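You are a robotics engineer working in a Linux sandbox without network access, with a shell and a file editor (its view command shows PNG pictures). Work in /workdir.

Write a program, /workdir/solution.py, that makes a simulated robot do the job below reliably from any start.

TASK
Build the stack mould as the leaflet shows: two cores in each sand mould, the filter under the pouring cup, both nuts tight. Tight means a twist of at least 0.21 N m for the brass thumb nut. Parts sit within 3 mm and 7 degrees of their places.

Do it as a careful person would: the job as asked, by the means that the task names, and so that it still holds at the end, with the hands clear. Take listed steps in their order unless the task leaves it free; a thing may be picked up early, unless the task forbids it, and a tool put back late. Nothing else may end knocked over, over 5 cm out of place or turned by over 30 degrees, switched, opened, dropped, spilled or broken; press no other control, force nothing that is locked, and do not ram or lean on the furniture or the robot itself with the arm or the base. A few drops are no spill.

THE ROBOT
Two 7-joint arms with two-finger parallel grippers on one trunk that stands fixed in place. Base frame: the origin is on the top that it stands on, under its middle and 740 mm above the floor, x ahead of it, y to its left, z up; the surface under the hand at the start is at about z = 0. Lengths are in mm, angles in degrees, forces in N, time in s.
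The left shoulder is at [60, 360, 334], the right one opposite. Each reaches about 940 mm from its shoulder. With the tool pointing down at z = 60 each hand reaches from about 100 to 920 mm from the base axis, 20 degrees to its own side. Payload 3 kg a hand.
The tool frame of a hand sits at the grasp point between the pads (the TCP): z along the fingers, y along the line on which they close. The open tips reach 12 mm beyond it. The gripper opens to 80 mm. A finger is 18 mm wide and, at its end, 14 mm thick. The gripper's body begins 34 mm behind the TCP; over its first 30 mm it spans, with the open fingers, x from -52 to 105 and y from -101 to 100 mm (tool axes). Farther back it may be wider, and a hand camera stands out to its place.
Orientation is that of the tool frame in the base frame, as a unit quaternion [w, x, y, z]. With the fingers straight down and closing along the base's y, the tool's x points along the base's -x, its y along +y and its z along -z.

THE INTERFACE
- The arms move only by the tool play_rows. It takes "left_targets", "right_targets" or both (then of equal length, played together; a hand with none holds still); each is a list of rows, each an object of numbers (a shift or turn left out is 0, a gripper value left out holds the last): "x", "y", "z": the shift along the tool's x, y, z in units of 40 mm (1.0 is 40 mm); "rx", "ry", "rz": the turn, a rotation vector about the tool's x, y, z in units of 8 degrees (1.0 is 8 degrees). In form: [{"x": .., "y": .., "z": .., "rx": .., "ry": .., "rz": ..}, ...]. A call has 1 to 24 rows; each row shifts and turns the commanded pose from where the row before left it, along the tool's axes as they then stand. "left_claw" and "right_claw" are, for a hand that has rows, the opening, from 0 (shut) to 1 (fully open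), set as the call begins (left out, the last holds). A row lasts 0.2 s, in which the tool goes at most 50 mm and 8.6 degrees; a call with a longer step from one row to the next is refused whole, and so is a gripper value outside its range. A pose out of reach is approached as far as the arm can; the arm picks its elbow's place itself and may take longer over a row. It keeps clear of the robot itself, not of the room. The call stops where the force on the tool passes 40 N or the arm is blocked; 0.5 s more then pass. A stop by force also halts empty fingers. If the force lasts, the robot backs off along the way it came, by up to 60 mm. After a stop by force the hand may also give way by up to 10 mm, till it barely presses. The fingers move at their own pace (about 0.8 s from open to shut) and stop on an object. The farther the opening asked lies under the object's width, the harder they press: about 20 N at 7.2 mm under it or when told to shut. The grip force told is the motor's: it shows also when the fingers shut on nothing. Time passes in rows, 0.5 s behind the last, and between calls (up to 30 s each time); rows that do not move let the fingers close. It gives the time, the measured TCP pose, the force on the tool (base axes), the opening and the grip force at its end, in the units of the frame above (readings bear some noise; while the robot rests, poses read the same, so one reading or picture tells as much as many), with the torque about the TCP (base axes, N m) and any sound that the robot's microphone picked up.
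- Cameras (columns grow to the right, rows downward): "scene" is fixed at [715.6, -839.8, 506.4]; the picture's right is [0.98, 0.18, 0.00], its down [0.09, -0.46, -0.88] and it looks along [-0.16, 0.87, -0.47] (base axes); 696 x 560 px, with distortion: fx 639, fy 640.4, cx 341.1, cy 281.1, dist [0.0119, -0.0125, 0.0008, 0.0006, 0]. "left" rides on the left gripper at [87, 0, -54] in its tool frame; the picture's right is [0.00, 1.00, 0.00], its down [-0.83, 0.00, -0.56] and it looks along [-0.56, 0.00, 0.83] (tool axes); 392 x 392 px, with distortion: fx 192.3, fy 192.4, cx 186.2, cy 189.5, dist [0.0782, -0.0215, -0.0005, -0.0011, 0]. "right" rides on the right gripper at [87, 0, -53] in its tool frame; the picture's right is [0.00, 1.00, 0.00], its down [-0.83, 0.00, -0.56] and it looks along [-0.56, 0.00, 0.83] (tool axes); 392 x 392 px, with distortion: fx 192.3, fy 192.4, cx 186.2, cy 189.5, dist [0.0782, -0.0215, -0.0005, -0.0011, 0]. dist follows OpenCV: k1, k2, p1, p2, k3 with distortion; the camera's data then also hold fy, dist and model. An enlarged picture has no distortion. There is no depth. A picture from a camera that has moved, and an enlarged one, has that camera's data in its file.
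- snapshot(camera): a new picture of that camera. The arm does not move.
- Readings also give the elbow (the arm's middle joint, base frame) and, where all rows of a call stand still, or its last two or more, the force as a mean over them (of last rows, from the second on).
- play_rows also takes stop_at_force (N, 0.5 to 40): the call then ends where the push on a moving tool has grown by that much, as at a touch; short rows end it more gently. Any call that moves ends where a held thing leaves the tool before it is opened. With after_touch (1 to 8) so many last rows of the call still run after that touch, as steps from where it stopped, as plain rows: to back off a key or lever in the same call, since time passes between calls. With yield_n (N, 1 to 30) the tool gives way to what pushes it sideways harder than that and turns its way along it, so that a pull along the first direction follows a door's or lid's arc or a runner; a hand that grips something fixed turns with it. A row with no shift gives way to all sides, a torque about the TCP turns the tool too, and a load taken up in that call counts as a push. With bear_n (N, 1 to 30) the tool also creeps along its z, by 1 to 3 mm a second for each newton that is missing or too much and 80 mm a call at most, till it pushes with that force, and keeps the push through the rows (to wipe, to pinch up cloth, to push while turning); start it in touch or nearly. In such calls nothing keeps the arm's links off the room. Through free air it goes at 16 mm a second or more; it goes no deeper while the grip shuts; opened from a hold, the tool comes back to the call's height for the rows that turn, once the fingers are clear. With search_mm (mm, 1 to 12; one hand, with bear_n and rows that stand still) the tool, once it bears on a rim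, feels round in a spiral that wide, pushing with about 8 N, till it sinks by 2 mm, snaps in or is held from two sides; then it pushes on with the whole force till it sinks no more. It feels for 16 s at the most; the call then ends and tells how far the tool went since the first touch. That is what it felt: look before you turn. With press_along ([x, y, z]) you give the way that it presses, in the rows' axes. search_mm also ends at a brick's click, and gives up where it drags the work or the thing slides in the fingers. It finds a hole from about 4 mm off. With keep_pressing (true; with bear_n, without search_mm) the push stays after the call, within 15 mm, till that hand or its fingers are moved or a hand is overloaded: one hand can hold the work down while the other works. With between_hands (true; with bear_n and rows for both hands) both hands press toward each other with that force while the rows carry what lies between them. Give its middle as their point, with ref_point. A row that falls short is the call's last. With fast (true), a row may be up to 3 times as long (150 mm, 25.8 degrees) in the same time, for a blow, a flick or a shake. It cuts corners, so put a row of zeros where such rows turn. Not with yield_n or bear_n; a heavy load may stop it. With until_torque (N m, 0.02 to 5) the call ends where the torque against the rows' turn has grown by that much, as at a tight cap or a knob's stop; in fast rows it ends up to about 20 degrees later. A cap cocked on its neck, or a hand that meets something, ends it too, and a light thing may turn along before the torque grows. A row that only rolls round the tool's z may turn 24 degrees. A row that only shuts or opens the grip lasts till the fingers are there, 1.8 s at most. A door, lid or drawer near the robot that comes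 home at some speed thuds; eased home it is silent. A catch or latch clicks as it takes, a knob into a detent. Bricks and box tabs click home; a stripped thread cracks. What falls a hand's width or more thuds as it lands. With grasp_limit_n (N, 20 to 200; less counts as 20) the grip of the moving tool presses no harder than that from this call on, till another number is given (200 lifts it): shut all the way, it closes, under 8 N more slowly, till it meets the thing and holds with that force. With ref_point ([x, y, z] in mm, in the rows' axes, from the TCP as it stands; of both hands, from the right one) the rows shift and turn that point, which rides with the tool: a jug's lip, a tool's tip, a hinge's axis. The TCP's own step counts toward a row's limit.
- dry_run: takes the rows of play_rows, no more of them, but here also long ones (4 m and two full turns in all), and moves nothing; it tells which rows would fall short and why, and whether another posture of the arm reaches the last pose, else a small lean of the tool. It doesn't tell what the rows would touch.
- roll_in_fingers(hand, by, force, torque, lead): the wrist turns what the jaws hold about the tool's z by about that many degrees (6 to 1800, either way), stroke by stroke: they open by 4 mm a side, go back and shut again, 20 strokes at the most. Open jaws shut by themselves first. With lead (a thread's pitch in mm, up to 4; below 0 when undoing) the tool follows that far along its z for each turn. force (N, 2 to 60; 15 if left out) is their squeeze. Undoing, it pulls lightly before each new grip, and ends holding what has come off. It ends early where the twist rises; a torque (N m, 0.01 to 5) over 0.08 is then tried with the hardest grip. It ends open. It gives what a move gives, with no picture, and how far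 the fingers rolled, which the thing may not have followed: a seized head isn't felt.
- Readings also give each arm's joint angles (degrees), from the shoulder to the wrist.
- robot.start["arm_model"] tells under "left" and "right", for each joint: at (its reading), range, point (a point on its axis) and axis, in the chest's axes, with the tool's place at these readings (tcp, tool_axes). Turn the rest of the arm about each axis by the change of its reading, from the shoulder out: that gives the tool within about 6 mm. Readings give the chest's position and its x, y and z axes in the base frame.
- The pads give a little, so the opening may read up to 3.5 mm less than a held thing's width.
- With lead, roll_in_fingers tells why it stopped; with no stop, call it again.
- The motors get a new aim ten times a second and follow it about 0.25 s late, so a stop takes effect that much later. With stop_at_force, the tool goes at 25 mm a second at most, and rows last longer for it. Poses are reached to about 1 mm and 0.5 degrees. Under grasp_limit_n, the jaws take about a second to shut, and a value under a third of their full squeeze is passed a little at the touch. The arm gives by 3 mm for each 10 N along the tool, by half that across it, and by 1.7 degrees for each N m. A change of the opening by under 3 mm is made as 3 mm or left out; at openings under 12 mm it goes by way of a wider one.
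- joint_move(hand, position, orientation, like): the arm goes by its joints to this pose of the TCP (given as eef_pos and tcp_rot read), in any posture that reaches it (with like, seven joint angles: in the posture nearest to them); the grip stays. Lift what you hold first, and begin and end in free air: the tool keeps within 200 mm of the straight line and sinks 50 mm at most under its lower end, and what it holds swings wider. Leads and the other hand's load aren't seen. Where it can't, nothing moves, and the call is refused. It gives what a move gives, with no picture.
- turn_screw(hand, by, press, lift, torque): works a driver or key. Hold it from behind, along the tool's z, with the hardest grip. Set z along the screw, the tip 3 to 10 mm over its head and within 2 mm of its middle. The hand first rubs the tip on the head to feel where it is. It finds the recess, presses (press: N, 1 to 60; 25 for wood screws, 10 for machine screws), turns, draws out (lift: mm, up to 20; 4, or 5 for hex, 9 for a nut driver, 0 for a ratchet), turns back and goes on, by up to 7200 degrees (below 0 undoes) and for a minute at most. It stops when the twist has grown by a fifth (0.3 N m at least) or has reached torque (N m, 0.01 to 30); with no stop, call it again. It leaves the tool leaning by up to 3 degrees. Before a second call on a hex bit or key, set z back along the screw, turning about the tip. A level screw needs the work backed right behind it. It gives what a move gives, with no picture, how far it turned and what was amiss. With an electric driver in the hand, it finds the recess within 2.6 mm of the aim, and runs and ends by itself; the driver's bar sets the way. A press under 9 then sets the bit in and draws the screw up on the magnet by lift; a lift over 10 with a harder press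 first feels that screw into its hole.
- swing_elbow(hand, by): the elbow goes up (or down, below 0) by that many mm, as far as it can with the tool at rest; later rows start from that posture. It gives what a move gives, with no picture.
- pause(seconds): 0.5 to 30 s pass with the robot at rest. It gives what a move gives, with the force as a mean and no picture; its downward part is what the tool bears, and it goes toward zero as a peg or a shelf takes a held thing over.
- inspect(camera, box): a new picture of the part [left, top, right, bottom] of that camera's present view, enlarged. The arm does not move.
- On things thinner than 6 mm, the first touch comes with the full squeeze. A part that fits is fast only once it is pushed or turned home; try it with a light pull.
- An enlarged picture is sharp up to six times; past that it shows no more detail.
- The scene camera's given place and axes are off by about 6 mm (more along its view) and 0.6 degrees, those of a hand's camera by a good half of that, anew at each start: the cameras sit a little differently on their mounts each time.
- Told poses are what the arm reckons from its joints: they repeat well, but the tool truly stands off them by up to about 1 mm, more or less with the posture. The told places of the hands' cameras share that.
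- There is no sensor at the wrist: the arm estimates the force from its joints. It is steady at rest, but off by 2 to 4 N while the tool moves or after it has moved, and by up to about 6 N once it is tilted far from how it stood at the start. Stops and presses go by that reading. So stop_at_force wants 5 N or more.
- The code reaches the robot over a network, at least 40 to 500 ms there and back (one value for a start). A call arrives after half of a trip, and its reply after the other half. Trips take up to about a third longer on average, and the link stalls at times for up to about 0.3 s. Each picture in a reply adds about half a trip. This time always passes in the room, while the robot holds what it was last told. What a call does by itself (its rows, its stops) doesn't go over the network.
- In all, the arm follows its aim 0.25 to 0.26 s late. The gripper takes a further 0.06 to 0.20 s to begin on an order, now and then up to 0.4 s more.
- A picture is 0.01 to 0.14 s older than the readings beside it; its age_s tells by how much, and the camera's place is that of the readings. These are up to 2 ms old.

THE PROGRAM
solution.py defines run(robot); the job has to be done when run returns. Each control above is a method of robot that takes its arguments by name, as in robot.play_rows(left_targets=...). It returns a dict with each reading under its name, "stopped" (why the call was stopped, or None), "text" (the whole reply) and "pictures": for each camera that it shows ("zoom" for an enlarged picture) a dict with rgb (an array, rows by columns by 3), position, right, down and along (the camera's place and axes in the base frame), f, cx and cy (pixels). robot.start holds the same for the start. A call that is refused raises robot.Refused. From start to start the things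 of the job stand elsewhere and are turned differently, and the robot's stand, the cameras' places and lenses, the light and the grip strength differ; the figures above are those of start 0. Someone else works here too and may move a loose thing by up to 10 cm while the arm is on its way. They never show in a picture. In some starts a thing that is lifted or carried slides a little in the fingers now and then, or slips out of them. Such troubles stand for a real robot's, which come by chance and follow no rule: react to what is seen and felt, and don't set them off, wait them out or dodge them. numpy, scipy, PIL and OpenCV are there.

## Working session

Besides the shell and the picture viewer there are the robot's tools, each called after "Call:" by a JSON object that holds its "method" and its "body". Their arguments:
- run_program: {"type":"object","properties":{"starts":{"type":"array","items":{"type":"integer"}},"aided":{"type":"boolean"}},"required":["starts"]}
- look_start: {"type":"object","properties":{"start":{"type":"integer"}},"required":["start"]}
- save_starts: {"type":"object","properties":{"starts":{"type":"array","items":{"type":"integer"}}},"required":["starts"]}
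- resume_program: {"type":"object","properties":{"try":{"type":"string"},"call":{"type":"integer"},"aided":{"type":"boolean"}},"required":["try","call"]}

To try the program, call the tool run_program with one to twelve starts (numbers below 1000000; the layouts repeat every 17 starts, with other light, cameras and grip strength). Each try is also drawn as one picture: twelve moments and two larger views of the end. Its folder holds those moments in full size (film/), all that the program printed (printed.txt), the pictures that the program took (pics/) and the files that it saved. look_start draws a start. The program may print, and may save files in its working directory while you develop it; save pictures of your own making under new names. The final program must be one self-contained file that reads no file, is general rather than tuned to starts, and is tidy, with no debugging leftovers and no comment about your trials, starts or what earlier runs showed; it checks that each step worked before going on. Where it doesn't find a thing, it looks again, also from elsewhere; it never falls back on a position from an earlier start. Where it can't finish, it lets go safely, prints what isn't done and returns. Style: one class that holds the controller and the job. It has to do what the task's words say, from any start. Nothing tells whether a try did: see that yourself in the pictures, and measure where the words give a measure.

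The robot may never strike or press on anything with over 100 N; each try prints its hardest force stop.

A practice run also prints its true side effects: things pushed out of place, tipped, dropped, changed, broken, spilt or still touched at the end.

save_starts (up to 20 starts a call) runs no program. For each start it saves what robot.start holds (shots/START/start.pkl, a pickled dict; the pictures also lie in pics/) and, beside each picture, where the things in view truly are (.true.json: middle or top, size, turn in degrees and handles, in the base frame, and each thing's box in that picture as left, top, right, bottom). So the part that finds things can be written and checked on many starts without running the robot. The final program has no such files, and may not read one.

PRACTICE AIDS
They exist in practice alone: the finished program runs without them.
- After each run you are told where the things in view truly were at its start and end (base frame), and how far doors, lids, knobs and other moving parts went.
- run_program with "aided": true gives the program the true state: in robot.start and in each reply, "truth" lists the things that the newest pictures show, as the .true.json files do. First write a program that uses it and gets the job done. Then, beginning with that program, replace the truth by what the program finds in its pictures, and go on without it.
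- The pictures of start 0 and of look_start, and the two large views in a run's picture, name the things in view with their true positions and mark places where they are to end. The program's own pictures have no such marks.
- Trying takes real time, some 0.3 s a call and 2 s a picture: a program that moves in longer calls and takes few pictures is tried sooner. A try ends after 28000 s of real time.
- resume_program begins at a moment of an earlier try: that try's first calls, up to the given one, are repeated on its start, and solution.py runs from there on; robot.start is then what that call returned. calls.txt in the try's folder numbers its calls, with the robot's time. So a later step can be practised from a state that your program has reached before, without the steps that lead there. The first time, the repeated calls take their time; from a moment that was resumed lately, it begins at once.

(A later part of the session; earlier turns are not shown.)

```bash
cd /workdir && cat src/f_job.py | head -420
```

```text
# ------------------------------------------------------------------------------------------------- job

def leaflet():
    """The steps in their order; the first nut is tightened once more after the second.

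    Each has a kind of part, its place along the line of the rods, the height of its underside there, and the
    ledges: how far over that height the part can catch on something as it goes down.
    """
    steps, z = [], BASE_TOP
    for _ in range(4):
        steps += [('mould', 0, z)] + [('core', x, z + HEIGHT['mould'] - SEAT_DEPTH) for x in SEATS]
        z += HEIGHT['mould']
    top = z + HEIGHT['cover']
    steps += [('cover', 0, z), ('filter', 0, top - RECESS_DEPTH), ('plate', 0, top)]
    steps += [('collar', x, top + HEIGHT['plate']) for x in RODS]
    steps += [('nut', x, top + HEIGHT['plate'] + HEIGHT['collar']) for x in (*RODS, RODS[0])] + [('cup', 0, top)]

    def ledges(kind, z):
        if kind in HOLDER:
            return [{'core': SEAT_DEPTH - 8, 'filter': RECESS_DEPTH, 'cup': HEIGHT['plate'] + 2}[kind]]
        cores = [HEIGHT['core'] - SEAT_DEPTH] if kind in ('mould', 'cover') and z > BASE_TOP else []
        return [ledge - z for ledge in (ROD_TOP, THREAD_FOOT) if ledge > z] + cores

    return [Record(kind=kind, x=x, z=z, ledges=ledges(kind, z)) for kind, x, z in steps]


STATIONS = {'right': ((230, -230), (540, -170)), 'left': ((420, 330), (630, 290))}
HOLDER = {'core': 'mould', 'filter': 'cover', 'cup': 'plate'}
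NUT_PITCH, NUT_TORQUE, TRIES = 1.25, 0.34, 14


class Mishap(Exception):
    """A step went wrong in a way that another try may mend."""


class StackMouldBuilder:
    """Drives the robot and builds the stack mould."""

    def __init__(self, robot):
        self.robot, self.reply = robot, robot.start
        self.correction, self.cast = {hand: np.eye(4) for hand in SIDE}, {}
        self.mount = {hand: inv(self.tool(hand)) @ told_camera(robot.start['pictures'][hand]) for hand in SIDE}
        self.wide = {hand: self.view_of(hand, robot.start['pictures'][hand]) for hand in SIDE}
        self.opening, self.aim = {hand: 80 for hand in SIDE}, {hand: self.tool(hand) for hand in SIDE}
        self.bench, self.past = np.zeros(MAP_SIZE, np.float32), None
        self.steps, self.stack, self.loose, self.tried, self.surveys = leaflet(), [], [], [], 0
        self.hand, self.held, self.dropped, self.room = 'right', None, None, widened(self.bench)

    # Moving

    def tool(self, hand=None):
        hand = hand or self.hand
        w, x, y, z = self.reply[f'{hand}_tcp_rot']
        return frame(self.reply[f'{hand}_eef_pos'], Rotation.from_quat([x, y, z, w]).as_matrix())

    def width(self):
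        return self.reply[f'{self.hand}_grip_width']

    def at(self, pose, reach=8, angle=5):
        """Whether the tool is within so many mm and degrees of a pose."""
        off = inv(pose) @ self.tool()
        return norm(off[:3, 3]) < reach and Rotation.from_matrix(off[:3, :3]).magnitude() < np.radians(angle)

    def play(self, poses, **options):
        """Leads the tool through poses as far as it gets; tells whether it was stopped by a touch that the options ask for."""
        for leg in (poses[k:k + 24] for k in range(0, len(poses), 24)):
            rows = rows_through([halfway(self.aim[self.hand], self.tool()), *leg])
            self.reply = self.robot.play_rows(**{f'{self.hand}_targets': rows,
                                                 f'{self.hand}_claw': 0 if self.held else self.opening[self.hand] / 80}, **options)
            short = self.reply['stopped'] or not self.at(leg[-1])
            self.aim[self.hand] = self.tool() if short else leg[-1]
            if self.held and self.width() < self.held.width - 5:
                self.dropped, self.held = part(self.held.kind, self.tool() @ self.held.pose), None
                raise Mishap(f'the {self.dropped.kind} is not in the fingers')
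            if self.reply['stopped'] and not options:
                raise Mishap(self.reply['stopped'])
            if short:
                break
        return bool(self.reply['stopped'])

    def move(self, goal, step=25, rest=0, **options):
        return self.play(between(self.hand, self.tool(), goal, step) + [goal] * rest, **options)

    def lower(self, goal, step=2.5, force=7):
        """Feels its way to the goal; tells whether it touched something."""
        return self.move(goal, step, stop_at_force=force)

    def stir(self, start, depth, radius):
        """Sinks from start in small circles, so that a hole finds its way past a step; tells whether it was stopped."""
        turns = np.arange(1, 25) * 2 * np.pi / 5
        return self.play([frame((radius * np.cos(a), radius * np.sin(a), -depth * a / turns[-1])) @ start for a in turns], stop_at_force=9)

    def route(self, goal):
        """Tool poses that lead over all that stands on the way, to the goal or above it; a small part is carried low."""
        hand, start, opening = self.hand, self.tool(), self.opening[self.hand]
        way = np.array([start, *between(hand, start, goal, 36)])
        if self.held and self.held.kind not in LONG:
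            way[:-1, 2, 3] = np.minimum(way[:-1, 2, 3], start[2, 3] + 15)
        out = (arm_joints(hand, way)[1] - SHOULDER[hand])[1:-1, :2]
        way[1:-1, :2, 3] += unit(out) * np.maximum(NEAREST + 25 - norm(out, axis=1, keepdims=True), 0)
        lifts = lift_needed(hand, way, opening, self.room, len(MARGINS) - 1, 35)
        lifts = np.maximum(lifts, lack(self.room[-1], way, hand_points(opening)[0]) + 15)
        if self.held:
            lifts = np.maximum(lifts, lack(self.room[-1], way, carry(self.held.pose, skin(self.held.kind))) + 15)
        if lifts.max() > 0 or self.held:
            heights, k = ndimage.maximum_filter1d(way[:, 2, 3] + np.maximum(lifts + 5, 0), 3), np.arange(len(way))
            way[:, 2, 3] = (heights - 30 * np.abs(k - k[:, None])).max(axis=1)
        return [*between(hand, start, way[0], 30), *[p for a, b in zip(way, way[1:]) for p in between(hand, a, b, 47, 8.2)], way[-1]]

    def unwind(self, goal):
        """Takes the arm by its joints into its plain posture, high up and pointing toward the goal."""
        bearing = heading(goal[:3, 3] - SHOULDER[self.hand])
        pose = frame(SHOULDER[self.hand]) @ spin(bearing) @ frame((560, 0, 30)) @ DOWN
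        self.play(self.route(pose))
        x, y, z, w = Rotation.from_matrix(pose[:3, :3]).as_quat()
        self.reply = self.robot.joint_move(hand=self.hand, position=pose[:3, 3].tolist(), orientation=[w, x, y, z],
                                           like=[float(-SIDE[self.hand] * bearing), 0, 0, 112, 0, 68, 0])
        self.aim[self.hand] = self.tool()

    def travel(self, goal, opening=None):
        """Takes the working hand to the goal through free air, and lets it come to rest with its elbow up."""
        self.opening[self.hand] = opening or self.opening[self.hand]
        way = self.route(goal)
        self.play(way)
        joints = np.abs(self.reply[f'{self.hand}_joint angles'])
        if not self.at(way[-1]) or (not self.held and (joints[2] > 100 or joints[4] > 130)):
            self.unwind(goal)
            self.play(self.route(goal))
        sag = arm_joints(self.hand, self.tool()[None])[0][0, 2] - self.reply[f'{self.hand}_elbow'][2]
        if sag > 18:
            self.reply = self.robot.swing_elbow(hand=self.hand, by=float(sag))
        if norm((self.tool() - goal)[:2, 3]) > 8:
            raise Mishap('the arm does not get there')
        if not self.at(goal, 2, 2):
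            self.move(goal, 15, 1)

    def use(self, hand):
        """Makes a hand the working one; the other one waits at its own side."""
        if hand != self.hand:
            self.park()
        self.hand = hand

    def park(self):
        self.update_room()
        self.travel(frame((400, 470 * SIDE[self.hand], 330)) @ DOWN)

    def reachable(self, poses):
        """Whether the working arm can go through these tool poses."""
        poses = [self.tool(), *poses]
        way = [pose for a, b in zip(poses, poses[1:]) for pose in between(self.hand, a, b, 1000, 100)]
        try:
            return 'every row is in reach' in self.robot.dry_run(**{f'{self.hand}_targets': rows_through(poses[:1] + way)})['text']
        except self.robot.Refused:
            return False

    def update_room(self, without=None):
        self.room = widened(draw_heights(self.bench, self.others(without)))

    def others(self, thing):
        return [t for t in self.stack + self.loose if t is not thing]

    def ground(self):
        """Map of the height of what a round part can stand on."""
        return draw_heights(self.bench * (self.bench < PILE_TOP), [t for t in self.stack + self.loose if t.kind in LONG])

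    def forget(self, thing):
        self.stack, self.loose = [[t for t in things if t is not thing] for things in (self.stack, self.loose)]

    # Looking

    def view_of(self, hand, picture):
        tool = frame(self.tool(hand)[:3, 3], (told_camera(picture) @ inv(self.mount[hand]))[:3, :3])
        view = Record(image=cv2.GaussianBlur(np.float32(picture['rgb']), (0, 0), 0.9), f=picture['f'], tool=tool,
                      centre=np.array([picture['cx'], picture['cy']]), mount=self.mount[hand], correction=self.correction[hand],
                      gripper=Record(solid=hand_shape(self.reply[f'{hand}_grip_width']), pose=tool), screens=[])
        if hand in self.cast:
            view.labels = label(view, self.cast[hand])
        return view

    def zoom(self, centre, half):
        """An enlarged view of a square of the working hand's picture."""
        size = len(self.wide[self.hand].image) - 1
        half = np.clip(half, size / 12, size / 2)
        centre = np.clip(centre, half, size - half)
        box = [float(v) for v in (*centre - half, *centre + half)]
        view = self.view_of(self.hand, self.robot.inspect(camera=self.hand, box=box)['pictures']['zoom'])
        if self.held:
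            view.screens = [part(self.held.kind, view.tool @ self.held.pose)]
        return view

    def look(self, points, border=12):
        """A view of some points with a border of so many mm round them."""
        wide = Record(**{**vars(self.wide[self.hand]), 'tool': self.tool()})
        pixels, depth = project(wide, points)
        pixels = np.clip(pixels, 0, len(wide.image))
        return self.zoom((pixels.min(axis=0) + pixels.max(axis=0)) / 2,
                         np.ptp(pixels, axis=0).max() / 2 + border * wide.f / np.median(depth) + 4)

    def viewpoints(self, point, away, count, variety):
        """Tool poses from which the camera sees a point from well-spread directions.

        With a variety above 0 the hand is also turned differently for each; below 0 it is turned little.
        """
        mount, poses, rays = self.mount[self.hand], [], []
        neutral = yaw_of(self.hand, frame(point))
        for twist, tilt, slant, bearing in product(range(-120, 121, 40), (5, 25, 45), (8, 38), range(0, 360, 45)):
            axes, ray = spin(neutral[0] - neutral[1] + twist) @ pitch(tilt) @ DOWN, (spin(bearing) @ pitch(slant))[:3, 2]
            sight = -ray @ (axes @ mount)[:3, :3]
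            line = point + np.arange(20, away, 4)[:, None] * ray
            if abs(sight[0]) < 0.6 * sight[2] and -0.7 * sight[2] < sight[1] < 0.25 * sight[2] \
                    and (height_at(self.room[2], line) < line[:, 2]).all():
                poses.append(frame(point + away * ray - (axes @ mount)[:3, 3]) @ axes)
                rays.append(ray)
        poses, rays = np.reshape(poses, (-1, 4, 4)), np.reshape(rays, (-1, 3))
        costs = cost(self.hand, poses, 80, self.room)

        def unlike(pose):
            return np.degrees(Rotation.from_matrix(poses[:, :3, :3] @ pose[:3, :3].T).magnitude())

        chosen, spread = [], rays[:, 2] * -30 + min(variety, 0) * unlike(self.tool())
        while len(chosen) < count and np.isfinite(costs).any():
            best = np.argmax(spread - 5 * costs)
            costs[best] = np.inf
            if self.reachable([poses[best]]):
                apart = np.degrees(np.arccos(np.clip(rays @ rays[best], -1, 1))) + variety * unlike(poses[best])
                spread = np.minimum(spread, apart) if chosen else apart
                chosen.append(poses[best])
        return sorted(chosen, key=lambda pose: yaw_of(self.hand, pose)[0]) if variety > 0 else chosen

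    def views_round(self, thing, count=3, variety=-0.2):
        """Close views of a thing from several sides, by the nearer hand."""
        point, views = middle(thing), []
        self.use('left' if point[1] > 60 else 'right')
        self.update_room(thing)
        poses = self.viewpoints(point, 215 if thing.kind in LONG else 170, count, variety)
        self.update_room()
        for pose in poses:
            self.travel(pose, 80)
            views.append(self.look(corners(thing), 10 if thing.kind in LONG else 25))
        return views

    def study(self, thing):
        """Measures a thing from close by, whichever way it lies; tells whether it is there."""
        views, others = self.views_round(thing), self.others(thing)
        if len(views) < 2:
            return False
        for _ in range(2):
            place = middle(thing)
            found = locate(thing, views, others) if thing.kind in LONG else \
                identify(alike(thing.kind), place, views, self.ground(), others, 0.75)
            vars(thing).update(vars(found), studied=True)
            if norm(middle(thing) - place) < 4:
                break
        return thing.score > 0.47

    def calibrate(self, hand):
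        """Finds how a hand's camera sits on its mount, from views all round a mould."""
        slabs = [t for t in self.loose if t.kind in ('mould', 'cover') and (middle(t)[1] > 60) == (hand == 'left')]
        if not slabs:
            raise Mishap(f'no mould in sight of the {hand} hand')
        slab = min(slabs, key=lambda t: norm(middle(t)[:2] - (500, 280 * SIDE[hand])) + 150 * (t.kind == 'cover') + 30 * lean(t.pose))
        views = self.views_round(slab, 4, 1)
        fit(slab, views, (3, 3, 5, 5, 5, 5), 13, self.others(slab), calibrate=True)
        slack, level = (3, 3, 3, 3, 3, 3), height_at(self.bench, middle(slab))
        if lean(slab.pose) < 2 and abs(slab.pose[2, 3] - level) < 8:
            slab.pose[2, 3], slack = level, (3, 3, 3, 3, 3, 0.03)
        if len(views) < 3 or fit(slab, views, slack, 9, self.others(slab), calibrate=True).min() < 0.45:
            self.correction[hand][:] = np.eye(4)
            raise Mishap(f'the {hand} camera does not measure the mould')

    def overview(self, hand):
        """Views of a hand's side of the bench from high up, from new places each time."""
        self.use(hand)
        stations, axes = [], pitch(19) @ DOWN
        shift = min(self.surveys, 1) * 60 * np.array([np.cos(2.4 * self.surveys), np.sin(2.4 * self.surveys)])
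        for place in STATIONS[hand]:
            camera = (place[0] + min(shift[0], 0), place[1] + shift[1], 520)
            self.travel(frame(camera - (axes @ self.mount[hand])[:3, 3]) @ axes, 80)
            size = len(self.wide[hand].image)
            stations.append([self.zoom(size * np.array(spot), 0.174 * size) for spot in product((0, 0.5, 1), (0, 0.48))])
        if hand not in self.cast:
            self.cast[hand] = colour_cast(sum(stations, []))
        for view in sum(stations, []):
            view.labels = label(view, self.cast[hand])
        return stations

    def missing(self):
        """The kinds of which fewer are known, and well seen, than the leaflet needs."""
        need = [kind for kind, _, _ in {(step.kind, step.x, step.z) for step in leaflet()}]
        have = [t.kind for t in self.stack] + [t.kind for t in self.loose if t.studied or sure(t)]
        return [kind for kind in GRIPS if have.count(kind) < need.count(kind)]

    def shift_stack(self, thing, pose):
        """Gives one thing of the stack a new pose; the others go along."""
        shift = pose @ inv(thing.pose)
        for other in self.stack:
            other.pose = shift @ other.pose

    def find_base(self, stations, zone):
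        """Looks for the base where it was last seen, then round that place and all over."""
        def tried(pose):
            base = part('base', pose)
            load = [part(t.kind, pose @ inv(self.stack[0].pose) @ t.pose) for t in self.stack[1:]]
            views = showing(base, sum(stations, []))
            fit(base, views, (0, 0, 5, 8, 8, 0), 9, load)
            base.score, base.level = np.mean(sorted(fit(base, views, (0, 0, 3, 4, 4, 0), 4, load))[-2:] or 0), 0
            return base

        found = [tried(t.pose) for t in self.stack[:1]]
        if not found or found[0].score < 0.45:
            poses = [t.pose for views in stations for t in long_sightings(['base'], views, zone, [])]
            if len(self.stack) > 1:
                poses = [frame((x, y, 0)) @ self.stack[0].pose for x, y in product(range(-36, 37, 18), repeat=2)]
            found += map(tried, poses)
        base = max(found, key=lambda t: t.score + 0.05 * (t is found[0]), default=None)
        if base is None or base.score < 0.25:
            raise Mishap('the base is not found')
        self.stack = self.stack or [base]
        self.shift_stack(self.stack[0], base.pose)

    def take_stock(self, things, before):
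        """Adds things to the loose parts. Doubtful ones, and those seen only before, are studied if their kind is short."""
        for k, thing in enumerate(things):
            same = [t for t in before if t.studied and t.kind in alike(thing.kind) and norm(middle(t) - middle(thing)) < 8]
            things[k] = same[0] if same and not sure(thing) else thing
        doubtful = sorted((t for t in things if not t.studied and not sure(t)), key=lambda t: -t.score)
        self.loose += things
        for thing in doubtful + [t for t in before if vacant(t, self.stack + self.loose)]:
            self.forget(thing)
            if set(alike(thing.kind)) & set(self.missing()):
                self.loose.append(thing)
                if not self.study(thing) or not vacant(thing, self.others(thing)):
                    self.forget(thing)

    def survey(self):
        """Finds all parts that are not yet in their places, and the first time what else stands on the bench."""
        stations = self.overview(self.hand) + self.overview('left' if self.hand == 'right' else 'right')
        self.surveys += 1
        if self.past is None:
            past = past_table(stations)
            self.stack, zone = [], (past < 12) & clear_of_robot()
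            self.find_base(stations, zone)
            self.loose = [t for t in find_long_parts(stations, zone, self.stack) if t.score > 0.4]
            self.bench = bench_heights(stations, past, self.stack + self.loose)
            for hand in sorted(SIDE, key=lambda hand: hand != self.hand):
                self.calibrate(hand)
            self.past, self.loose = past_table(stations), []
        zone = (self.past < 12) & clear_of_robot()
        self.find_base(stations, zone)
        slabs = find_long_parts(stations, zone, self.stack)
        plain = [t for t in slabs if t.score > 0.4]
        if len(self.stack) == 1 and not self.tried:
            self.bench = bench_heights(stations, self.past, self.stack + plain)
        before, self.loose = self.loose, plain
        rounds = find_round_parts(stations, zone & (self.bench < 50), BOARD_TOP, self.ground(), self.stack + plain)
        self.loose = []
        self.take_stock(slabs + rounds, before)
        hosts = [t for t in self.stack if t.kind in LONG]
        for host in [t for t in self.loose if t.kind in LONG] + hosts[:1] + hosts[1:][-1:]:
            if set(self.missing()) - set(LONG):
                floor = BASE_TOP if host.kind == 'base' else middle(host)[2] + HEIGHT[host.kind] / 2
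                self.take_stock(find_round_parts(stations, footprint([host]), floor, self.ground(), self.stack + self.loose), [])
        self.update_room()

    # Picking

    def plans(self, thing, goal, direct):
        """Ways to bring a thing straight to the goal, or else ways to make it lie better."""
        self.update_room(thing)
        there = widened(draw_heights(self.bench, self.loose)) if thing.kind == 'mould' else self.room
        for hand in SIDE:
            if direct:
                yield from direct_plans(hand, thing, goal, self.room, there, self.tried)
            elif thing.kind in LONG:
                yield from sliding_plans(hand, thing, self.room, self.tried)
            else:
                yield from staging_plans(hand, thing, self.room, self.past, self.tried)

    def plan(self, step):
        """The best way that the arms can go for a step; a part that lies on top of another is taken first."""
        goal = self.goal(step)
        things = sorted((t for t in self.loose if t.kind == step.kind), key=lambda t: norm(middle(t) - goal[:3, 3]))
        on_top = [t for t in things if middle(t)[2] > BOARD_TOP + HEIGHT[t.kind] / 2 + 9]
        for group, direct in product((on_top, things), (True, False)):
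            for thing in group:
                for plan in sorted(self.plans(thing, goal, direct), key=lambda plan: plan.cost)[:12]:
                    above = [raised(pose, max(240 - pose[2, 3], 50)) for pose in (plan.pick, plan.place)]
                    self.use(plan.hand)
                    if self.reachable([above[0], plan.pick, above[0], above[1], plan.place]):
                        thing.pose, plan.thing = plan.pose, thing
                        return plan
        raise Mishap(f'no {step.kind} is found that can be gripped')

    def confirm(self, thing, views):
        """Measures a thing anew where it is believed to be; tells whether it is there and lies as believed."""
        found, others = part(thing.kind, thing.pose), self.others(thing)
        if thing.kind in LONG:
            found.score = np.mean(fit(found, views, (3, 3, 3, 4, 4, 2), 5, others))
        elif abs(thing.pose[2, 2]) > 0.9999:
            found = recognise(thing.kind, middle(thing), views, underside(thing), others)
        else:
            found.score = np.mean(fit(found, views, (3, 3, 3, 2, 2, 1), 2.5, others))
        if found.score < 0.45 or found.pose[:3, 2] @ thing.pose[:3, 2] < 0.9:
            return False
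        thing.pose = found.pose if thing.kind in LONG else frame(found.pose[:3, 3], turned_to(thing.pose, found.pose[:3, 2]))
        return True

    def reach_for(self, plan):
        """Brings the open fingers round the plan's thing, measuring it on the way down; tells whether it was there."""
        thing, grip, views = plan.thing, inv(plan.thing.pose) @ plan.pick, []
        clear = corners(thing)[:, 2].max() - carry(plan.pick, hand_points(plan.opening)[0])[:, 2].min() + 8
        self.update_room()
        self.travel(raised(plan.pick, clear + 45), plan.opening)
        for height in (clear, 0.6 * clear):
            view = self.look(corners(thing), 15)
            views += [view] if in_sight(thing, view, self.others(thing)) else []
            if not views or not self.confirm(thing, views):
                return False
```

```bash
cd /workdir && sed -n 420,741p src/f_job.py
```

```text
                return False
            if self.lower(raised(thing.pose @ grip, height), 5):
                raise Mishap(f'something is in the way over the {thing.kind}')
        plan.pick = thing.pose @ grip
        if self.lower(plan.pick, 3) and self.tool()[2, 3] > plan.pick[2, 3] + 2.5:
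            raise Mishap(f'something is in the way beside the {thing.kind}')
        return True

    def grasp(self, plan):
        """Closes the fingers on the plan's thing."""
        thing = plan.thing
        self.forget(thing)
        self.update_room()
        self.held = part(thing.kind, inv(plan.pick) @ thing.pose)
        self.held.origin, self.held.width, self.held.opening = thing.pose, plan.width, plan.opening
        self.play([self.tool()], grasp_limit_n=GRIPS[thing.kind].squeeze)
        if self.width() > plan.width + 2.5:
            self.release()
            raise Mishap(f'the {thing.kind} sits wrongly in the fingers')
        self.held.pose[[0, 2], 3] = (inv(self.tool()) @ thing.pose)[[0, 2], 3]

    def measure_held(self, view, guided=False):
        """Finds how the held part sits in the fingers; returns the angle by which it has turned there.

        Of a part that the rods guide, only a turn between the pads and a slide along them count.
        """
        seen = Record(**{**vars(view), 'tool': np.eye(4), 'screens': [], 'gripper': Record(solid=view.gripper.solid, pose=np.eye(4))})
        held, long = self.held, self.held.kind in LONG
        tries = [part(held.kind, held.pose)]
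        near = [part(t.kind, inv(view.tool) @ t.pose) for t in self.stack if t.kind in ('base', HOLDER.get(held.kind))]
        tries[0].score = fit(tries[0], [seen], (2, 4, 1, 2, 1, 2) if long else (0.5, 3, 0.5, 1.2, 0.3, 1.2), 4, near)[0]
        if tries[0].score < 0.6:
            for tilt, slide in product((-20, -13, -6, 0, 6, 13, 20), (0, 5)):
                tries.append(part(held.kind, frame((0, 0, slide + 5)) @ pitch(tilt) @ frame((0, 0, -5)) @ held.pose))
                tries[-1].score = fit(tries[-1], [seen], (1 + 3 * long, 5, 1, 4, 0.6 + long, 4), 5, near)[0] - 0.08
        best = max(tries, key=lambda t: t.score)
        if best.score < 0.35:
            raise Mishap(f'the {held.kind} is not seen in the fingers')
        if guided:
            tip = Rotation.from_matrix(best.pose[:3, :3] @ held.pose[:3, :3].T).as_rotvec() * (0, 1, 0)
            best.pose = frame(np.where((1, 0, 1), best.pose[:3, 3], held.pose[:3, 3]), turn(tip) @ held.pose[:3, :3])
        change, held.pose = np.degrees(np.arccos(np.clip(best.pose[:3, 2] @ held.pose[:3, 2], -1, 1))), best.pose
        return change

    def held_corners(self):
        return carry(self.tool(), corners(self.held))

    def release(self):
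        """Opens the fingers and draws the hand up; returns the part as it was left."""
        thing, self.opening[self.hand], self.held = part(self.held.kind, self.tool() @ self.held.pose), self.held.opening, None
        self.play([self.tool()])
        self.move(raised(self.tool(), 35), 12, 1)
        return thing

    def set_down(self, place):
        """Puts the held part on the bench, about where a tool pose leaves it."""
        self.travel(raised(place, 30))
        kind, before = self.held.kind, self.held.pose
        try:
            self.measure_held(self.look(self.held_corners()))
        except Mishap:
            self.held.pose = before
        ground = height_at(self.bench, carry(place, middle(self.held)))
        gap = 0 if kind in LONG else underside(part(kind, place @ self.held.pose)) - ground
        if not self.lower(raised(place, 5 - gap), 5):
            self.lower(raised(place, -1.5 - gap), 1.5, 5)
        thing = self.release()
        if kind not in LONG and lean(thing.pose) < 60:
            thing.pose = frame((*middle(thing)[:2], ground))
        self.loose.append(thing)
        self.update_room()

    def put_back(self):
        """Frees the hand: a long part goes back where it was, a round one to a free place."""
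        held, place = self.held, None
        if held.kind not in LONG:
            places = free_spots(self.hand, self.tool()[:3, 3], self.room, self.past)
            place = resting_poses(self.hand, held.kind, inv(held.pose), held.opening, places, self.room, self.tried)[1]
            self.tried += [] if place is None else [place]
        self.set_down(held.origin @ inv(held.pose) if place is None else place)

    def slide(self, plan):
        """Draws the held long part along the bench as far as the plan says, and leaves it there."""
        self.move(frame(plan.place[:3, 3] - plan.pick[:3, 3] + (0, 0, 1)) @ self.tool(), 4, stop_at_force=12)
        self.loose.append(self.release())

    # Placing

    def holder(self, step):
        """The part that a step's part is set into, or else the base."""
        return [t for t in self.stack if t.kind == HOLDER.get(step.kind, 'base')][-1]

    def goal(self, step):
        holder = self.holder(step).pose
        return frame((*carry(holder, (step.x, 0, 0))[:2], holder[2, 3] + step.z - self.holder(step).level)) @ spin(heading(holder[:3, 0]))

    def aimed(self, step, place):
        """The tool pose, turned about like place, that brings the held part to the step's goal."""
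        goal, held = self.goal(step), self.held
        if held.kind in LONG:
            return min((goal @ spin(yaw) @ inv(held.pose) for yaw in (0, 180)), key=lambda p: norm(p[:3, :3] - place[:3, :3]))
        upright = frame(axes=turned_to(place @ held.pose, (0, 0, 1))) @ inv(held.pose) if lean(place @ held.pose) > 3 else place
        return frame(goal[:3, 3] - (upright @ held.pose)[:3, 3]) @ upright

    def marks(self, step):
        """Points on what a step's part is to be set on."""
        if step.kind in HOLDER:
            return corners(self.holder(step))
        return carry(self.stack[0].pose, [(x, 0, z) for x in ([step.x] if step.x else RODS) for z in (ROD_TOP - 20, ROD_TOP)])

    def measure_holder(self, step, views):
        """Measures anew what a step's part is to be set on."""
        holder = self.holder(step)
        found = part('tips' if holder.kind == 'base' else holder.kind, holder.pose)
        slack = (0, 0, 0, 4, 4, 1.5) if found.kind == 'tips' and step.x else (0, 0, 2, 4, 4, 1.5)
        support = fit(found, views, slack, 5, [t for t in self.stack[1:] if t is not holder])
        if support.max() < 0.45:
            raise Mishap(f'the {holder.kind} is not where it was')
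        self.shift_stack(holder, found.pose)

    def sight_rods(self, step, plan):
        """Measures the rods with the empty hand turned as it will be for the step, so that its errors cancel."""
        self.update_room()
        self.travel(raised(plan.place, ROD_TOP + 80 - plan.place[2, 3]), plan.opening)
        views = [self.look(self.marks(step))]
        self.measure_holder(step, views)
        self.move(raised(self.tool(), -50), 20, 1)
        self.measure_holder(step, views + [self.look(self.marks(step))])

    def hover(self, step, place):
        """Brings the held part just over its first ledge, measuring it and its goal; tells whether its grip will do."""
        entry = step.ledges[0]
        if step.kind in HOLDER:
            over = lift_needed(self.hand, self.aimed(step, place)[None], self.opening[self.hand], self.room, len(MARGINS) - 1)[0]
            self.travel(raised(self.aimed(step, place), max(over + 5, entry + 50)))
            self.measure_holder(step, [self.look(self.marks(step))])
            self.move(raised(self.aimed(step, place), max(over + 5, entry + 50)))
            self.move(raised(self.aimed(step, place), entry + 16), 12, 1)
        else:
            self.travel(raised(self.aimed(step, place), entry + 22))
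        view = self.look(np.vstack([self.held_corners(), self.marks(step)]) if step.kind not in LONG else self.held_corners())
        self.measure_held(view)
        if step.kind not in LONG:
            self.measure_holder(step, [view])
        target = self.aimed(step, place)
        points = carry(target, np.vstack(hand_points(self.width())))
        if min(distance(t.solid, carry(inv(t.pose), points)).min() for t in self.stack) < (1 if step.kind == 'mould' else 0.3):
            return False
        self.move(raised(target, entry + 8), 4)
        return True

    def height(self, step):
        """How far the held part is over its goal."""
        return (self.tool() @ self.held.pose)[2, 3] - self.goal(step)[2, 3]

    def ease(self, step, place, height):
        """Sets the held part straight where it is, then draws it up to a height over its goal."""
        target = self.aimed(step, place)
        self.move(raised(target, self.height(step) + 1.5), 1, 1)
        if self.lower(raised(target, max(height, self.height(step))), 4, 12):
            raise Mishap(f'the {step.kind} is stuck')

    def search(self, step):
        """Lets the held part feel round for its rod and slide down it; where it does, the aim is set right by that."""
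        before = self.height(step)
        self.reply = self.robot.play_rows(**{f'{self.hand}_targets': [{}] * 2}, bear_n=5, search_mm=3, press_along=(-self.tool()[2, :3]).tolist())
        self.aim[self.hand] = self.tool()
        if self.height(step) < before - 3:
            off = (self.goal(step) - self.tool() @ self.held.pose)[:3, 3] * (1, 1, 0)
            self.held.pose[:3, 3] += off @ self.tool()[:3, :3]

    def pass_ledge(self, step, place, ledge, radius):
        """One go at taking the held part down past a ledge, straight or stirred; it is eased back if that fails."""
        target, past = self.aimed(step, place), max(ledge - 4.5, 2.2)
        if self.height(step) < past:
            return True
        if not self.lower(raised(target, ledge + 3.5), 8, 10) and not (radius and self.stir(raised(target, ledge + 3), 6, radius)):
            self.lower(raised(target, max(ledge - 7, -2.5)), 1.8, 6)
        if step.kind in ('collar', 'nut') and past < self.height(step) < ledge + 3:
            self.search(step)
        passed = self.height(step) < past
        if step.kind in LONG or not passed:
            passed &= self.measure_held(self.look(self.held_corners()), step.kind in LONG) < 1.5
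        if not passed:
            self.ease(step, place, ledge + 3.5)
        return passed

    def insert(self, step, place):
        """Lowers the held part into its place, a nut onto its thread; tells whether it got there, else lifts it clear again."""
        if not self.hover(step, place):
            return False
        if all(any(self.pass_ledge(step, place, ledge, radius) for radius in (0, 1, 1.5, 2)) for ledge in step.ledges):
            target = self.aimed(step, place)
            if step.kind == 'nut':
                self.lower(target, 1.5, 5)
                self.reply = self.robot.play_rows(**{f'{self.hand}_targets': [{'rz': 2}] * 4}, bear_n=4)
                return True
            for _ in range(3):
                if self.height(step) > 6:
                    self.lower(raised(target, 4), 8, 10)
            if step.ledges[-1] > 7:
                self.lower(raised(target, -2.5), 1.5, 6)
            if self.height(step) < 2.2:
                return True
        self.ease(step, place, step.ledges[0] + 16)
        return False

    def roll(self, by, torque=NUT_TORQUE):
        """Turns the nut between the fingers along its thread; tells whether the twist reached the torque."""
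        self.reply = self.robot.roll_in_fingers(hand=self.hand, by=by, lead=float(np.sign(by)) * NUT_PITCH, force=20, torque=torque)
        self.aim[self.hand] = self.tool()
        return 'rose to the torque' in (self.reply['stopped'] or '')

    def screw_down(self, step, nut):
        """Turns the nut between the fingers down its rod, backing it off where it binds; tells whether it is tight in its place."""
        gap, torque, self.held = nut.pose[2, 3] - self.goal(step)[2, 3], NUT_TORQUE, None
        seat = self.tool()[2, 3] - gap
        for _ in range(8):
            tight = self.roll(int(np.clip(400 + 300 * gap, 400, 1800)), torque)
            gap = self.tool()[2, 3] - seat
            if gap < (3.5 if tight else -4):
                break
            if tight:
                self.roll(-200)
            elif gap < -1:
                torque = max(torque - 0.04, NUT_TORQUE - 0.08)
        self.play([self.tool()])
        self.move(raised(self.tool(), 35), 12, 1)
        return self.seated(step, nut) and tight

    def tighten(self, step, nut):
        """Goes to a nut that is on its rod already and screws it down."""
        self.update_room(nut)
        plans = [plan for hand in SIDE for plan in direct_plans(hand, nut, nut.pose, self.room, self.room, self.tried)]
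        if not plans:
            raise Mishap('the nut cannot be gripped')
        plan = min(plans, key=lambda plan: plan.cost)
        self.use(plan.hand)
        self.tried, plan.thing = self.tried + [plan.pick], nut
        if not self.reach_for(plan):
            raise Mishap('the nut is not where it was')
        self.forget(nut)
        return self.screw_down(step, nut)

    def seated(self, step, thing):
        """Whether a part is seen in its place; then it joins the stack, else the loose parts if it is seen at all."""
        goal = self.goal(step)
        thing.pose = goal if thing.kind not in LONG else min((goal @ spin(yaw) for yaw in (0, 180)), key=lambda p: norm(p - thing.pose))
        if fit(thing, [self.look(corners(thing))], (1, 1, 1, 1, 1, 1), 2.5, self.stack)[0] < 0.5 and not self.study(thing):
            raise Mishap(f'the {step.kind} is not in its place')
        there = thing.kind == step.kind and norm(middle(thing) - carry(goal, (0, 0, HEIGHT[step.kind] / 2))) < 2.5 \
            and min(lean(thing.pose), 180 - lean(thing.pose) if step.kind in SYMMETRIC else 180) < 5
        if there:
            thing.pose, thing.level = frame(middle(thing) - (0, 0, HEIGHT[step.kind] / 2)) @ spin(heading(thing.pose[:3, 0])), step.z
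        self.loose = [t for t in self.loose if vacant(t, [thing])]
        (self.stack if there else self.loose).append(thing)
        self.update_room()
        return there

    def attempt(self, step):
        """One go at a step; tells whether its part is in its place after it."""
        dropped, self.dropped = self.dropped, None
        if dropped and norm((middle(dropped) - self.goal(step)[:3, 3])[:2]) < 40:
            return self.seated(step, dropped)
        for nut in self.stack + self.loose:
            if step.kind == nut.kind == 'nut' and norm((middle(nut) - self.goal(step)[:3, 3])[:2]) < 4 and lean(nut.pose) < 8:
                return self.tighten(step, nut)
        plan = self.plan(step)
        self.tried += [plan.pick, plan.place]
        if plan.final and step.kind not in HOLDER:
            self.sight_rods(step, plan)
        if not self.reach_for(plan):
            if not self.study(plan.thing):
                raise Mishap(f'the {step.kind} is not where it was')
            return False
        self.grasp(plan)
        if not plan.final and step.kind in LONG:
            self.slide(plan)
            return False
        self.move(raised(self.tool(), 16), 8)
        if not plan.final:
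            self.set_down(plan.place)
            return False
        if not any(self.insert(step, plan.place) for _ in range(2)):
            self.put_back()
            return False
        if step.kind == 'nut':
            return self.screw_down(step, part('nut', self.tool() @ self.held.pose))
        return self.seated(step, self.release())

    def recover(self):
        """Draws the working hand up and frees it."""
        self.play([self.tool()])
        self.lower(raised(self.tool(), np.clip(300 - self.tool()[2, 3], 0, 40)), 5, 15)
        if self.held:
            self.put_back()

    def build(self):
        """Does the steps in their order; after a mishap it frees the hand, looks round again and goes on."""
        tries, lost, parked = 0, True, False
        while not parked and tries < TRIES + 3:
            tries += 1
            try:
                if lost:
                    self.recover()
                if not self.steps or tries > TRIES:
                    self.park()
                    parked = True
                    continue
                if lost:
                    self.survey()
                    lost = False
                if self.attempt(self.steps[0]):
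                    self.steps, self.tried, tries = self.steps[1:], [], 0
            except (Mishap, self.robot.Refused) as mishap:
                print(f'Trying again: {mishap}')
                lost = True
        print('Not done: ' + ', '.join(step.kind for step in self.steps) if self.steps else 'The stack mould is built.')


def run(robot):
    StackMouldBuilder(robot).build()
```

```bash
cd /workdir && cat src/a_head.py src/e_plan.py
```

```text
"""Builds the stack mould as the leaflet shows.

The hand cameras find the parts by colour and measure them by fitting their shapes to the edges in the
pictures. Each part is measured before it is gripped, in the fingers, and in its place. Grips are chosen by
the room they leave the hand; a part that lies badly is first stood up on a free spot. Lengths are in mm,
angles in degrees, and poses are 4 x 4 matrices in the base frame.
"""
from functools import lru_cache
from itertools import product
from types import SimpleNamespace as Record

import cv2
import numpy as np
from numpy.linalg import inv, norm
from scipy import ndimage
from scipy.spatial.transform import Rotation



# -------------------------------------------------------------------------------------------- planning

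SIDE = {'right': -1, 'left': 1}
SHOULDER = {hand: np.array([60, 360 * side, 334]) for hand, side in SIDE.items()}
UPPER_ARM, FOREARM, WRIST_BACK, WRIST_OFFSET, NEAREST = 327, 393, 207, 88, 215
BOWL = 62 * np.array([axes[:, 2] for axes in axis_turns() if axes[2, 2] < 0.01])
DOWN = frame(axes=np.diag([-1.0, 1, -1]))
MARGINS = (1, 3, 5, 7, 11, 17)

# How each kind is held: the width between the pads, their opening round it, and the squeeze. For long parts also
# where the wall of a hollow can be pinched, and how thick it is. For round parts how far down the finger tips may
# go in its place, the height of its waist, and how far it may lean and still settle upright.
GRIPS = {
    'mould': Record(width=58, opening=68, squeeze=200, hollow=37, wall=12.4),
    'cover': Record(width=56, opening=70, squeeze=200, hollow=0, wall=15.4),
    'plate': Record(width=56, opening=70, squeeze=200, hollow=0, wall=7.5),
    'core': Record(width=16, opening=28, squeeze=20, floor=15.5, waist=16, lean=20),
    'filter': Record(width=30, opening=43, squeeze=20, floor=8, waist=11, lean=35),
    'collar': Record(width=22, opening=34, squeeze=20, floor=2, waist=8, lean=35),
    'nut': Record(width=29, opening=42, squeeze=20, floor=3, waist=11, lean=30),
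    'cup': Record(width=56, opening=70, squeeze=20, floor=38, waist=46, lean=15),
}


@lru_cache
def hand_points(opening):
    """Points on the faces of the fingers and on those of the rest of the hand, in the tool frame."""
    solid, fingers, body = hand_shape(opening), [], []
    for box in solid.boxes:
        group, step = (fingers, 4) if box[5] > -30 else (body, 8)
        group += product(*[np.linspace(a, b, int((b - a) / step) + 2) for a, b in box.reshape(3, 2)])
    (_, z0, z1, radius, _), = solid.cones
    body += [(radius * np.cos(a), radius * np.sin(a), z) for a in np.radians(range(0, 360, 10)) for z in np.arange(z1, z0, -12)]
    return [np.float32(points[distance(solid, points) > -0.5]) for points in (np.array(fingers), np.array(body))]


def skin(kind):
    """Points all over a part, in its own frame."""
    hull = np.vstack(SHAPES[kind].hulls)
    return np.float32(list(product(*[np.linspace(a, b, int((b - a) / 15) + 2) for a, b in zip(hull.min(axis=0), hull.max(axis=0))])))


def yaw_of(hand, poses):
    """The tool's turn about the vertical, and how far that is from the middle of the wrist's range."""
    neutral = heading((poses[..., :3, 3] - SHOULDER[hand]).T) - 45 * SIDE[hand]
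    twist = (heading(poses[..., :3, 1].T) - 90 - neutral + 180) % 360 - 180
    return neutral + twist, twist


def arm_joints(hand, poses, swivel=0):
    """For tool poses, with the elbow up or swivelled from there: the elbow, the wrist, and the way from the tool's axis to the wrist."""
    along, shoulder, swivel = poses[:, :3, 2], SHOULDER[hand], np.radians(swivel)
    back, elbow = poses[:, :3, 3] - WRIST_BACK * along, shoulder + (0, 0, 200)
    wrist = back
    for _ in range(3):
        offset = unit(np.cross(along, np.cross(elbow - wrist, along)))
        wrist = back + WRIST_OFFSET * offset
        span, way = norm(wrist - shoulder, axis=1, keepdims=True), unit(wrist - shoulder)
        foot = np.clip((span ** 2 + UPPER_ARM ** 2 - FOREARM ** 2) / (2 * span), -UPPER_ARM, UPPER_ARM)
        up = unit((0, 0, 1) - way * way[:, 2:])
        elbow = shoulder + foot * way + np.sqrt(UPPER_ARM ** 2 - foot ** 2) * (np.cos(swivel) * up + np.sin(swivel) * np.cross(way, up))
    return elbow, wrist, offset


def forearm(hand, poses, swivel):
    """Points on the underside of the forearm, which bulges inward at the wrist, as the elbow swivels either way."""
    balls = []
    for angle in (-swivel, 0, swivel):
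        elbow, wrist, offset = arm_joints(hand, poses, angle)
        upward, inward = unit(elbow - wrist), -SIDE[hand] * np.cross(poses[:, :3, 2], offset)
        balls += [wrist - 25 * offset] + [wrist + a * upward + b * inward for a, b in ((0, 80), (70, 70), (140, 40), (210, 0))]
    return np.float32(np.concatenate([ball[:, None] + BOWL for ball in balls], axis=1))


def strain(hand, poses):
    """How hard each tool pose is for the arm (inf: too hard)."""
    elbow, wrist, offset = arm_joints(hand, poses)
    along, out = poses[:, :3, 2], wrist - SHOULDER[hand]
    roll = np.degrees(np.arctan2(-(offset * poses[:, :3, 1]).sum(axis=1), (offset * poses[:, :3, 0]).sum(axis=1)))
    twist = np.maximum(np.abs(yaw_of(hand, poses)[1]), np.abs((180 - roll + 45 * SIDE[hand]) % 360 - 180))
    askew = np.degrees(np.arccos(np.clip((np.cross(along, offset) * unit(np.cross(elbow - wrist, out))).sum(axis=1), -1, 1)))
    span, across = norm(out, axis=1), np.maximum(-poses[:, 1, 3] * SIDE[hand], 0)
    near = np.minimum(norm(out[:, :2], axis=1), norm(wrist[:, :2], axis=1) + 60)
    strains = (twist / 140) ** 4 + (askew / 60) ** 2 + np.exp((span - 705) / 12) + np.exp((255 - near) / 25) + (across / 120) ** 2
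    return np.where((twist > 150) | (askew > 85) | (span > 714) | (near < NEAREST) | (across > 250), np.inf, strains)


def clear_of_robot():
    """Map of the places that lie far enough from the trunk and the shoulders for a hand to get there."""
    cells = np.moveaxis(np.indices(MAP_SIZE), 0, 2) + MAP_CORNER
    return np.all([norm(cells - place[:2], axis=2) > 125 for place in (np.zeros(2), *SHOULDER.values())], axis=0)


def widened(heights):
    """A map of heights, widened by each of the MARGINS."""
    maps = [heights]
    for radius in np.diff([0, *MARGINS]):
        maps.append(cv2.dilate(maps[-1], disc(int(radius))))
    return maps[1:]


def lack(heights, poses, points):
    """How far each pose has to rise for its points to be over a map of heights."""
    points = points @ np.float32(poses[:, :3, :3].transpose(0, 2, 1)) + np.float32(poses[:, None, :3, 3])
    return (height_at(heights, points) - points[..., 2]).max(axis=1)


def lift_needed(hand, poses, opening, room, level, swivel=12):
    """How far each tool pose has to rise to keep the margin of a level; the fingers may come nearer."""
    (fingers, body), arm = hand_points(opening), forearm(hand, poses, swivel)
    rest = np.maximum(lack(room[level], poses, body), (height_at(room[max(level, 3)], arm) - arm[..., 2]).max(axis=1))
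    return np.maximum(rest + MARGINS[level], lack(room[max(level - 1, 0)], poses, fingers) + 0.5)


def cost(hand, poses, opening, room):
    """How bad each tool pose is, by the arm's strain, the hand's slant and the room round it; inf rules it out."""
    slant, roll = np.degrees(np.arccos(np.clip(-poses[:, 2, 2], -1, 1))), np.abs(poses[:, 2, 1])
    costs = np.where((slant < 56) & (roll < 0.35), strain(hand, poses) + (slant / 45) ** 2 + (roll / 0.2) ** 2, np.inf)
    live, margins = np.flatnonzero(np.isfinite(costs)), np.full(len(poses), 1e-9)
    for level in range(1, len(MARGINS)):
        if len(live):
            live = live[lift_needed(hand, poses[live], opening, room, level) <= 0]
            margins[live] = MARGINS[level]
    return np.where(margins > 1, costs + 12 / margins, np.inf)


def between(hand, start, goal, step, swing=8.0):
    """Tool poses from start to goal, at most step mm and swing degrees apart, turning the way the wrist allows."""
    yaws = [yaw_of(hand, pose)[0] for pose in (start, goal)]
    first, last = [(spin(-yaw) @ pose)[:3, :3] for yaw, pose in zip(yaws, (start, goal))]
    tip, shift = Rotation.from_matrix(last @ first.T).as_rotvec(), goal[:3, 3] - start[:3, 3]
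    count = 1 + int(max(norm(shift) / step, norm(np.degrees(tip) + [0, 0, yaws[1] - yaws[0]]) / swing))
    return [frame(start[:3, 3] + k * shift, spin(np.interp(k, (0, 1), yaws))[:3, :3] @ turn(k * tip) @ first)
            for k in np.arange(1, count + 1) / count]


def rows_through(poses):
    """The rows of play_rows that lead from the first pose through the others."""
    steps = [inv(a) @ b for a, b in zip(poses, poses[1:])]
    return [dict(zip(('x', 'y', 'z', 'rx', 'ry', 'rz'),
                     map(float, [*s[:3, 3] / 40, *np.degrees(Rotation.from_matrix(s[:3, :3]).as_rotvec()) / 8]))) for s in steps]


def pinch(height, tilt):
    """The tool's pose in a round part's frame, when the pads meet it at this height and lean by tilt."""
    return frame((0, 0, height)) @ pitch(tilt) @ DOWN @ frame((0, 0, -5))


def placing_grips(kind):
    """Tool poses in a part's frame with which it can be put in its place, each with a cost of its own."""
    if kind == 'mould':
        return [(frame((-8, 1.8 * side, 29.5)) @ rolled(-12 * side) @ DOWN, 0) for side in (-1, 1)]
    if kind in LONG:
        height, offsets = (20, (0, 20, -20)) if kind == 'cover' else (13.5, (0, 25, -25, 50, -50, 62, -62))
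        return [(frame((x, 0, height + 0.12 * abs(tilt))) @ pitch(tilt) @ DOWN, abs(x) / 40 + abs(tilt) / 30)
                for x, tilt in product(offsets, (-15, 0, 10, 20, 30))]
    tilts = np.radians([0] if kind == 'nut' else [-24, -16, -8, 0, 7, 14, 21, 28, 36, 45])
    return [(pinch(GRIPS[kind].floor + 7 * np.cos(a) + 9 * abs(np.sin(a)), np.degrees(a)), 0) for a in tilts]


def turned(pose, grip, kind):
    """The tool poses that a grip gives on a part, one for each way that the part can be turned and look the same."""
    return np.array([pose @ spin(yaw) @ grip for yaw in range(0, 360, 180 if kind in LONG else 6)])


def either_end(thing):
    """A part's pose and, if it may go either way up, the same pose reversed."""
    reverse = thing.pose @ frame((0, 0, HEIGHT[thing.kind])) @ pitch(180)
    return [thing.pose, reverse] if thing.kind in SYMMETRIC else [thing.pose]


def shunned(poses, tried):
    """Extra cost of tool poses for being like ones that were tried in vain."""
    return sum(3 * np.exp(-norm((poses - pose)[:, :3] * (2, 2, 2, 0.04), axis=(1, 2)) ** 2) for pose in tried)


def direct_plans(hand, thing, goal, room, goal_room, tried):
    """Ways to take a part straight to the goal, each with the part's pose and the tool's poses there and at the goal."""
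    hold = GRIPS[thing.kind]
    for pose, (grip, extra) in product(either_end(thing), placing_grips(thing.kind)):
        picks, places = turned(pose, grip, thing.kind), turned(goal, grip, thing.kind)
        costs = (cost(hand, picks, hold.opening, room) + shunned(picks, tried))[:, None] + extra
        if np.isfinite(costs).any():
            costs = costs + cost(hand, places, hold.opening, goal_room) + shunned(places, tried)
            costs += np.abs(yaw_of(hand, picks)[0][:, None] - yaw_of(hand, places)[0]) / 250
            for i, j in zip(*np.unravel_index(np.argsort(costs, axis=None)[:2], costs.shape)):
                if np.isfinite(costs[i, j]):
                    yield Record(cost=costs[i, j], hand=hand, pose=pose, pick=picks[i], place=places[j], final=True,
                                 width=hold.width, opening=hold.opening)


def sliding_plans(hand, thing, room, tried):
    """Ways to draw a long part, pinched by the wall of a hollow, to where there is room to grip it."""
    kind, hold, body = thing.kind, GRIPS[thing.kind], skin(thing.kind) * np.float32((0.97, 0.9, 1))
    ways = np.array(list(product(range(-60, 61, 30), range(-60, 61, 10), [0]))) @ thing.pose[:3, :3].T * (1, 1, 0)
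    blocked = np.max([lack(room[0], np.array([frame(k * way) for way in ways]) @ thing.pose, body) for k in (0.33, 0.67, 1)], axis=0)
    borne = height_at(room[0], middle(thing) + 1.3 * ways) >= height_at(room[0], middle(thing))
    ways = ways[(blocked < max(lack(room[0], thing.pose[None], body)[0], 0) + 3) & borne & (norm(ways, axis=1) > 1)]
    if not len(ways):
        return
    shifts = np.array([frame(way) for way in ways])
    later = np.min([cost(hand, shifts @ pick, hold.opening, room) + extra for grip, extra in placing_grips(kind)
                    for pick in turned(thing.pose, grip, kind)], axis=0) + norm(ways, axis=1) / 30
    for x, side, tilt in product({-hold.hollow, hold.hollow}, (-1, 1), (0, 12)):
        for pick in turned(thing.pose, frame((x, side * (28 - hold.wall / 2), HEIGHT[kind] + 8)) @ pitch(tilt) @ DOWN, kind):
            costs = cost(hand, np.r_[[pick], shifts @ pick], hold.wall + 12, room)
            costs = costs[0] + shunned(pick[None], tried) + costs[1:] + later
            if np.isfinite(costs.min()):
                yield Record(cost=costs.min(), hand=hand, pose=thing.pose, pick=pick, place=shifts[costs.argmin()] @ pick,
                             final=False, width=hold.wall, opening=hold.wall + 12)


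def free_spots(hand, near, room, past):
    """Some flat, free places on the bench within easy reach, near a given one."""
    low, high = cv2.erode(room[-1], np.ones((25, 25))), cv2.dilate(room[-1], np.ones((25, 25)))
    flat = (high == low) & (high <= BOARD_TOP) & (cv2.erode(room[0], np.ones((51, 51))) == high) & (past < -70)
    places = 40 * np.argwhere(flat[::40, ::40]) + MAP_CORNER
    out = norm(places - SHOULDER[hand][:2], axis=1)
    places = places[(out > 330) & (out < 680) & (places[:, 0] > 200) & (np.abs(places[:, 1] - SHOULDER[hand][1]) < 380)]
    places = places[np.argsort(norm(places - near[:2], axis=1))][:24:3]
    return np.c_[places, height_at(high, places)]


def resting_poses(hand, kind, grip, opening, places, room, tried):
    """The best tool pose to set down a round part held with a grip on one of the places, with its cost.

    The part is to settle upright; failing that, it is laid on its side to be taken anew.
    """
    best, grip = (np.inf, None), spin(90 - heading(grip[:3, int(abs(grip[2, 1]) < 0.7)])) @ grip
    for tilt in [t for t in (0, 8, -8, 14, -14, 20, -20, 28, -28, 35, -35) if abs(t) <= GRIPS[kind].lean] + [90, -90]:
        lying = raised(pitch(tilt), -underside(part(kind, pitch(tilt))))
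        if (lying @ grip)[2, 2] < -0.55 and len(places):
            lying = raised(lying, np.clip(lack(np.zeros(MAP_SIZE, np.uint8), (lying @ grip)[None], hand_points(0)[0])[0] + 1, 0, 3))
            poses = np.array([frame(place) @ spin(yaw) @ lying @ grip for place in places for yaw in range(0, 360, 30)])
            costs = cost(hand, poses, opening, room) + shunned(poses, tried) + min(2.5 * (tilt / GRIPS[kind].lean) ** 2, 15)
            best = min(best, (costs.min(), poses[costs.argmin()]), key=lambda option: option[0])
    return best


def staging_plans(hand, thing, room, past, tried):
    """Ways to move a round part that lies badly to a free place; one on its side may also be taken by its ends."""
    kind, hold, places = thing.kind, GRIPS[thing.kind], free_spots(hand, middle(thing), room, past)
    grips = [(pose, pinch(hold.waist, tilt) @ frame((x, 0, 0)), hold.width)
             for pose, x in product(either_end(thing), (0, -5, 5)) for tilt in range(-180, 180, 12 if x else 4)]
    grips += [(thing.pose, frame((0, 0, HEIGHT[kind] / 2)) @ rolled(side) @ frame((x, 0, -5)), HEIGHT[kind])
              for side, x in product((-90, 90), (-5, 0, 5))]
    for pose, grip, width in grips:
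        picks, opening = turned(pose, grip, kind), hold.opening - hold.width + width
        picks = picks[(picks[:, 2, 2] < -0.55) & (np.abs(picks[:, 2, 1]) < 0.35)]
        if len(picks):
            lifts = np.clip(lack(room[2], picks, hand_points(opening)[0]) + 1.2, 0, 6)
            picks[:, 2, 3] += lifts
            aside = abs((inv(grip) @ (0, 0, hold.waist, 1))[0])
            costs = cost(hand, picks, opening, room) + lifts / 8 + aside / 2.5 + shunned(picks, tried)
            if np.isfinite(costs.min()):
                pick = picks[costs.argmin()]
                extra, place = resting_poses(hand, kind, inv(pose) @ pick, opening, places, room, tried)
                if np.isfinite(extra):
                    yield Record(cost=costs.min() + extra, hand=hand, pose=pose, pick=pick, place=place, final=False,
                                 width=width, opening=opening)
```

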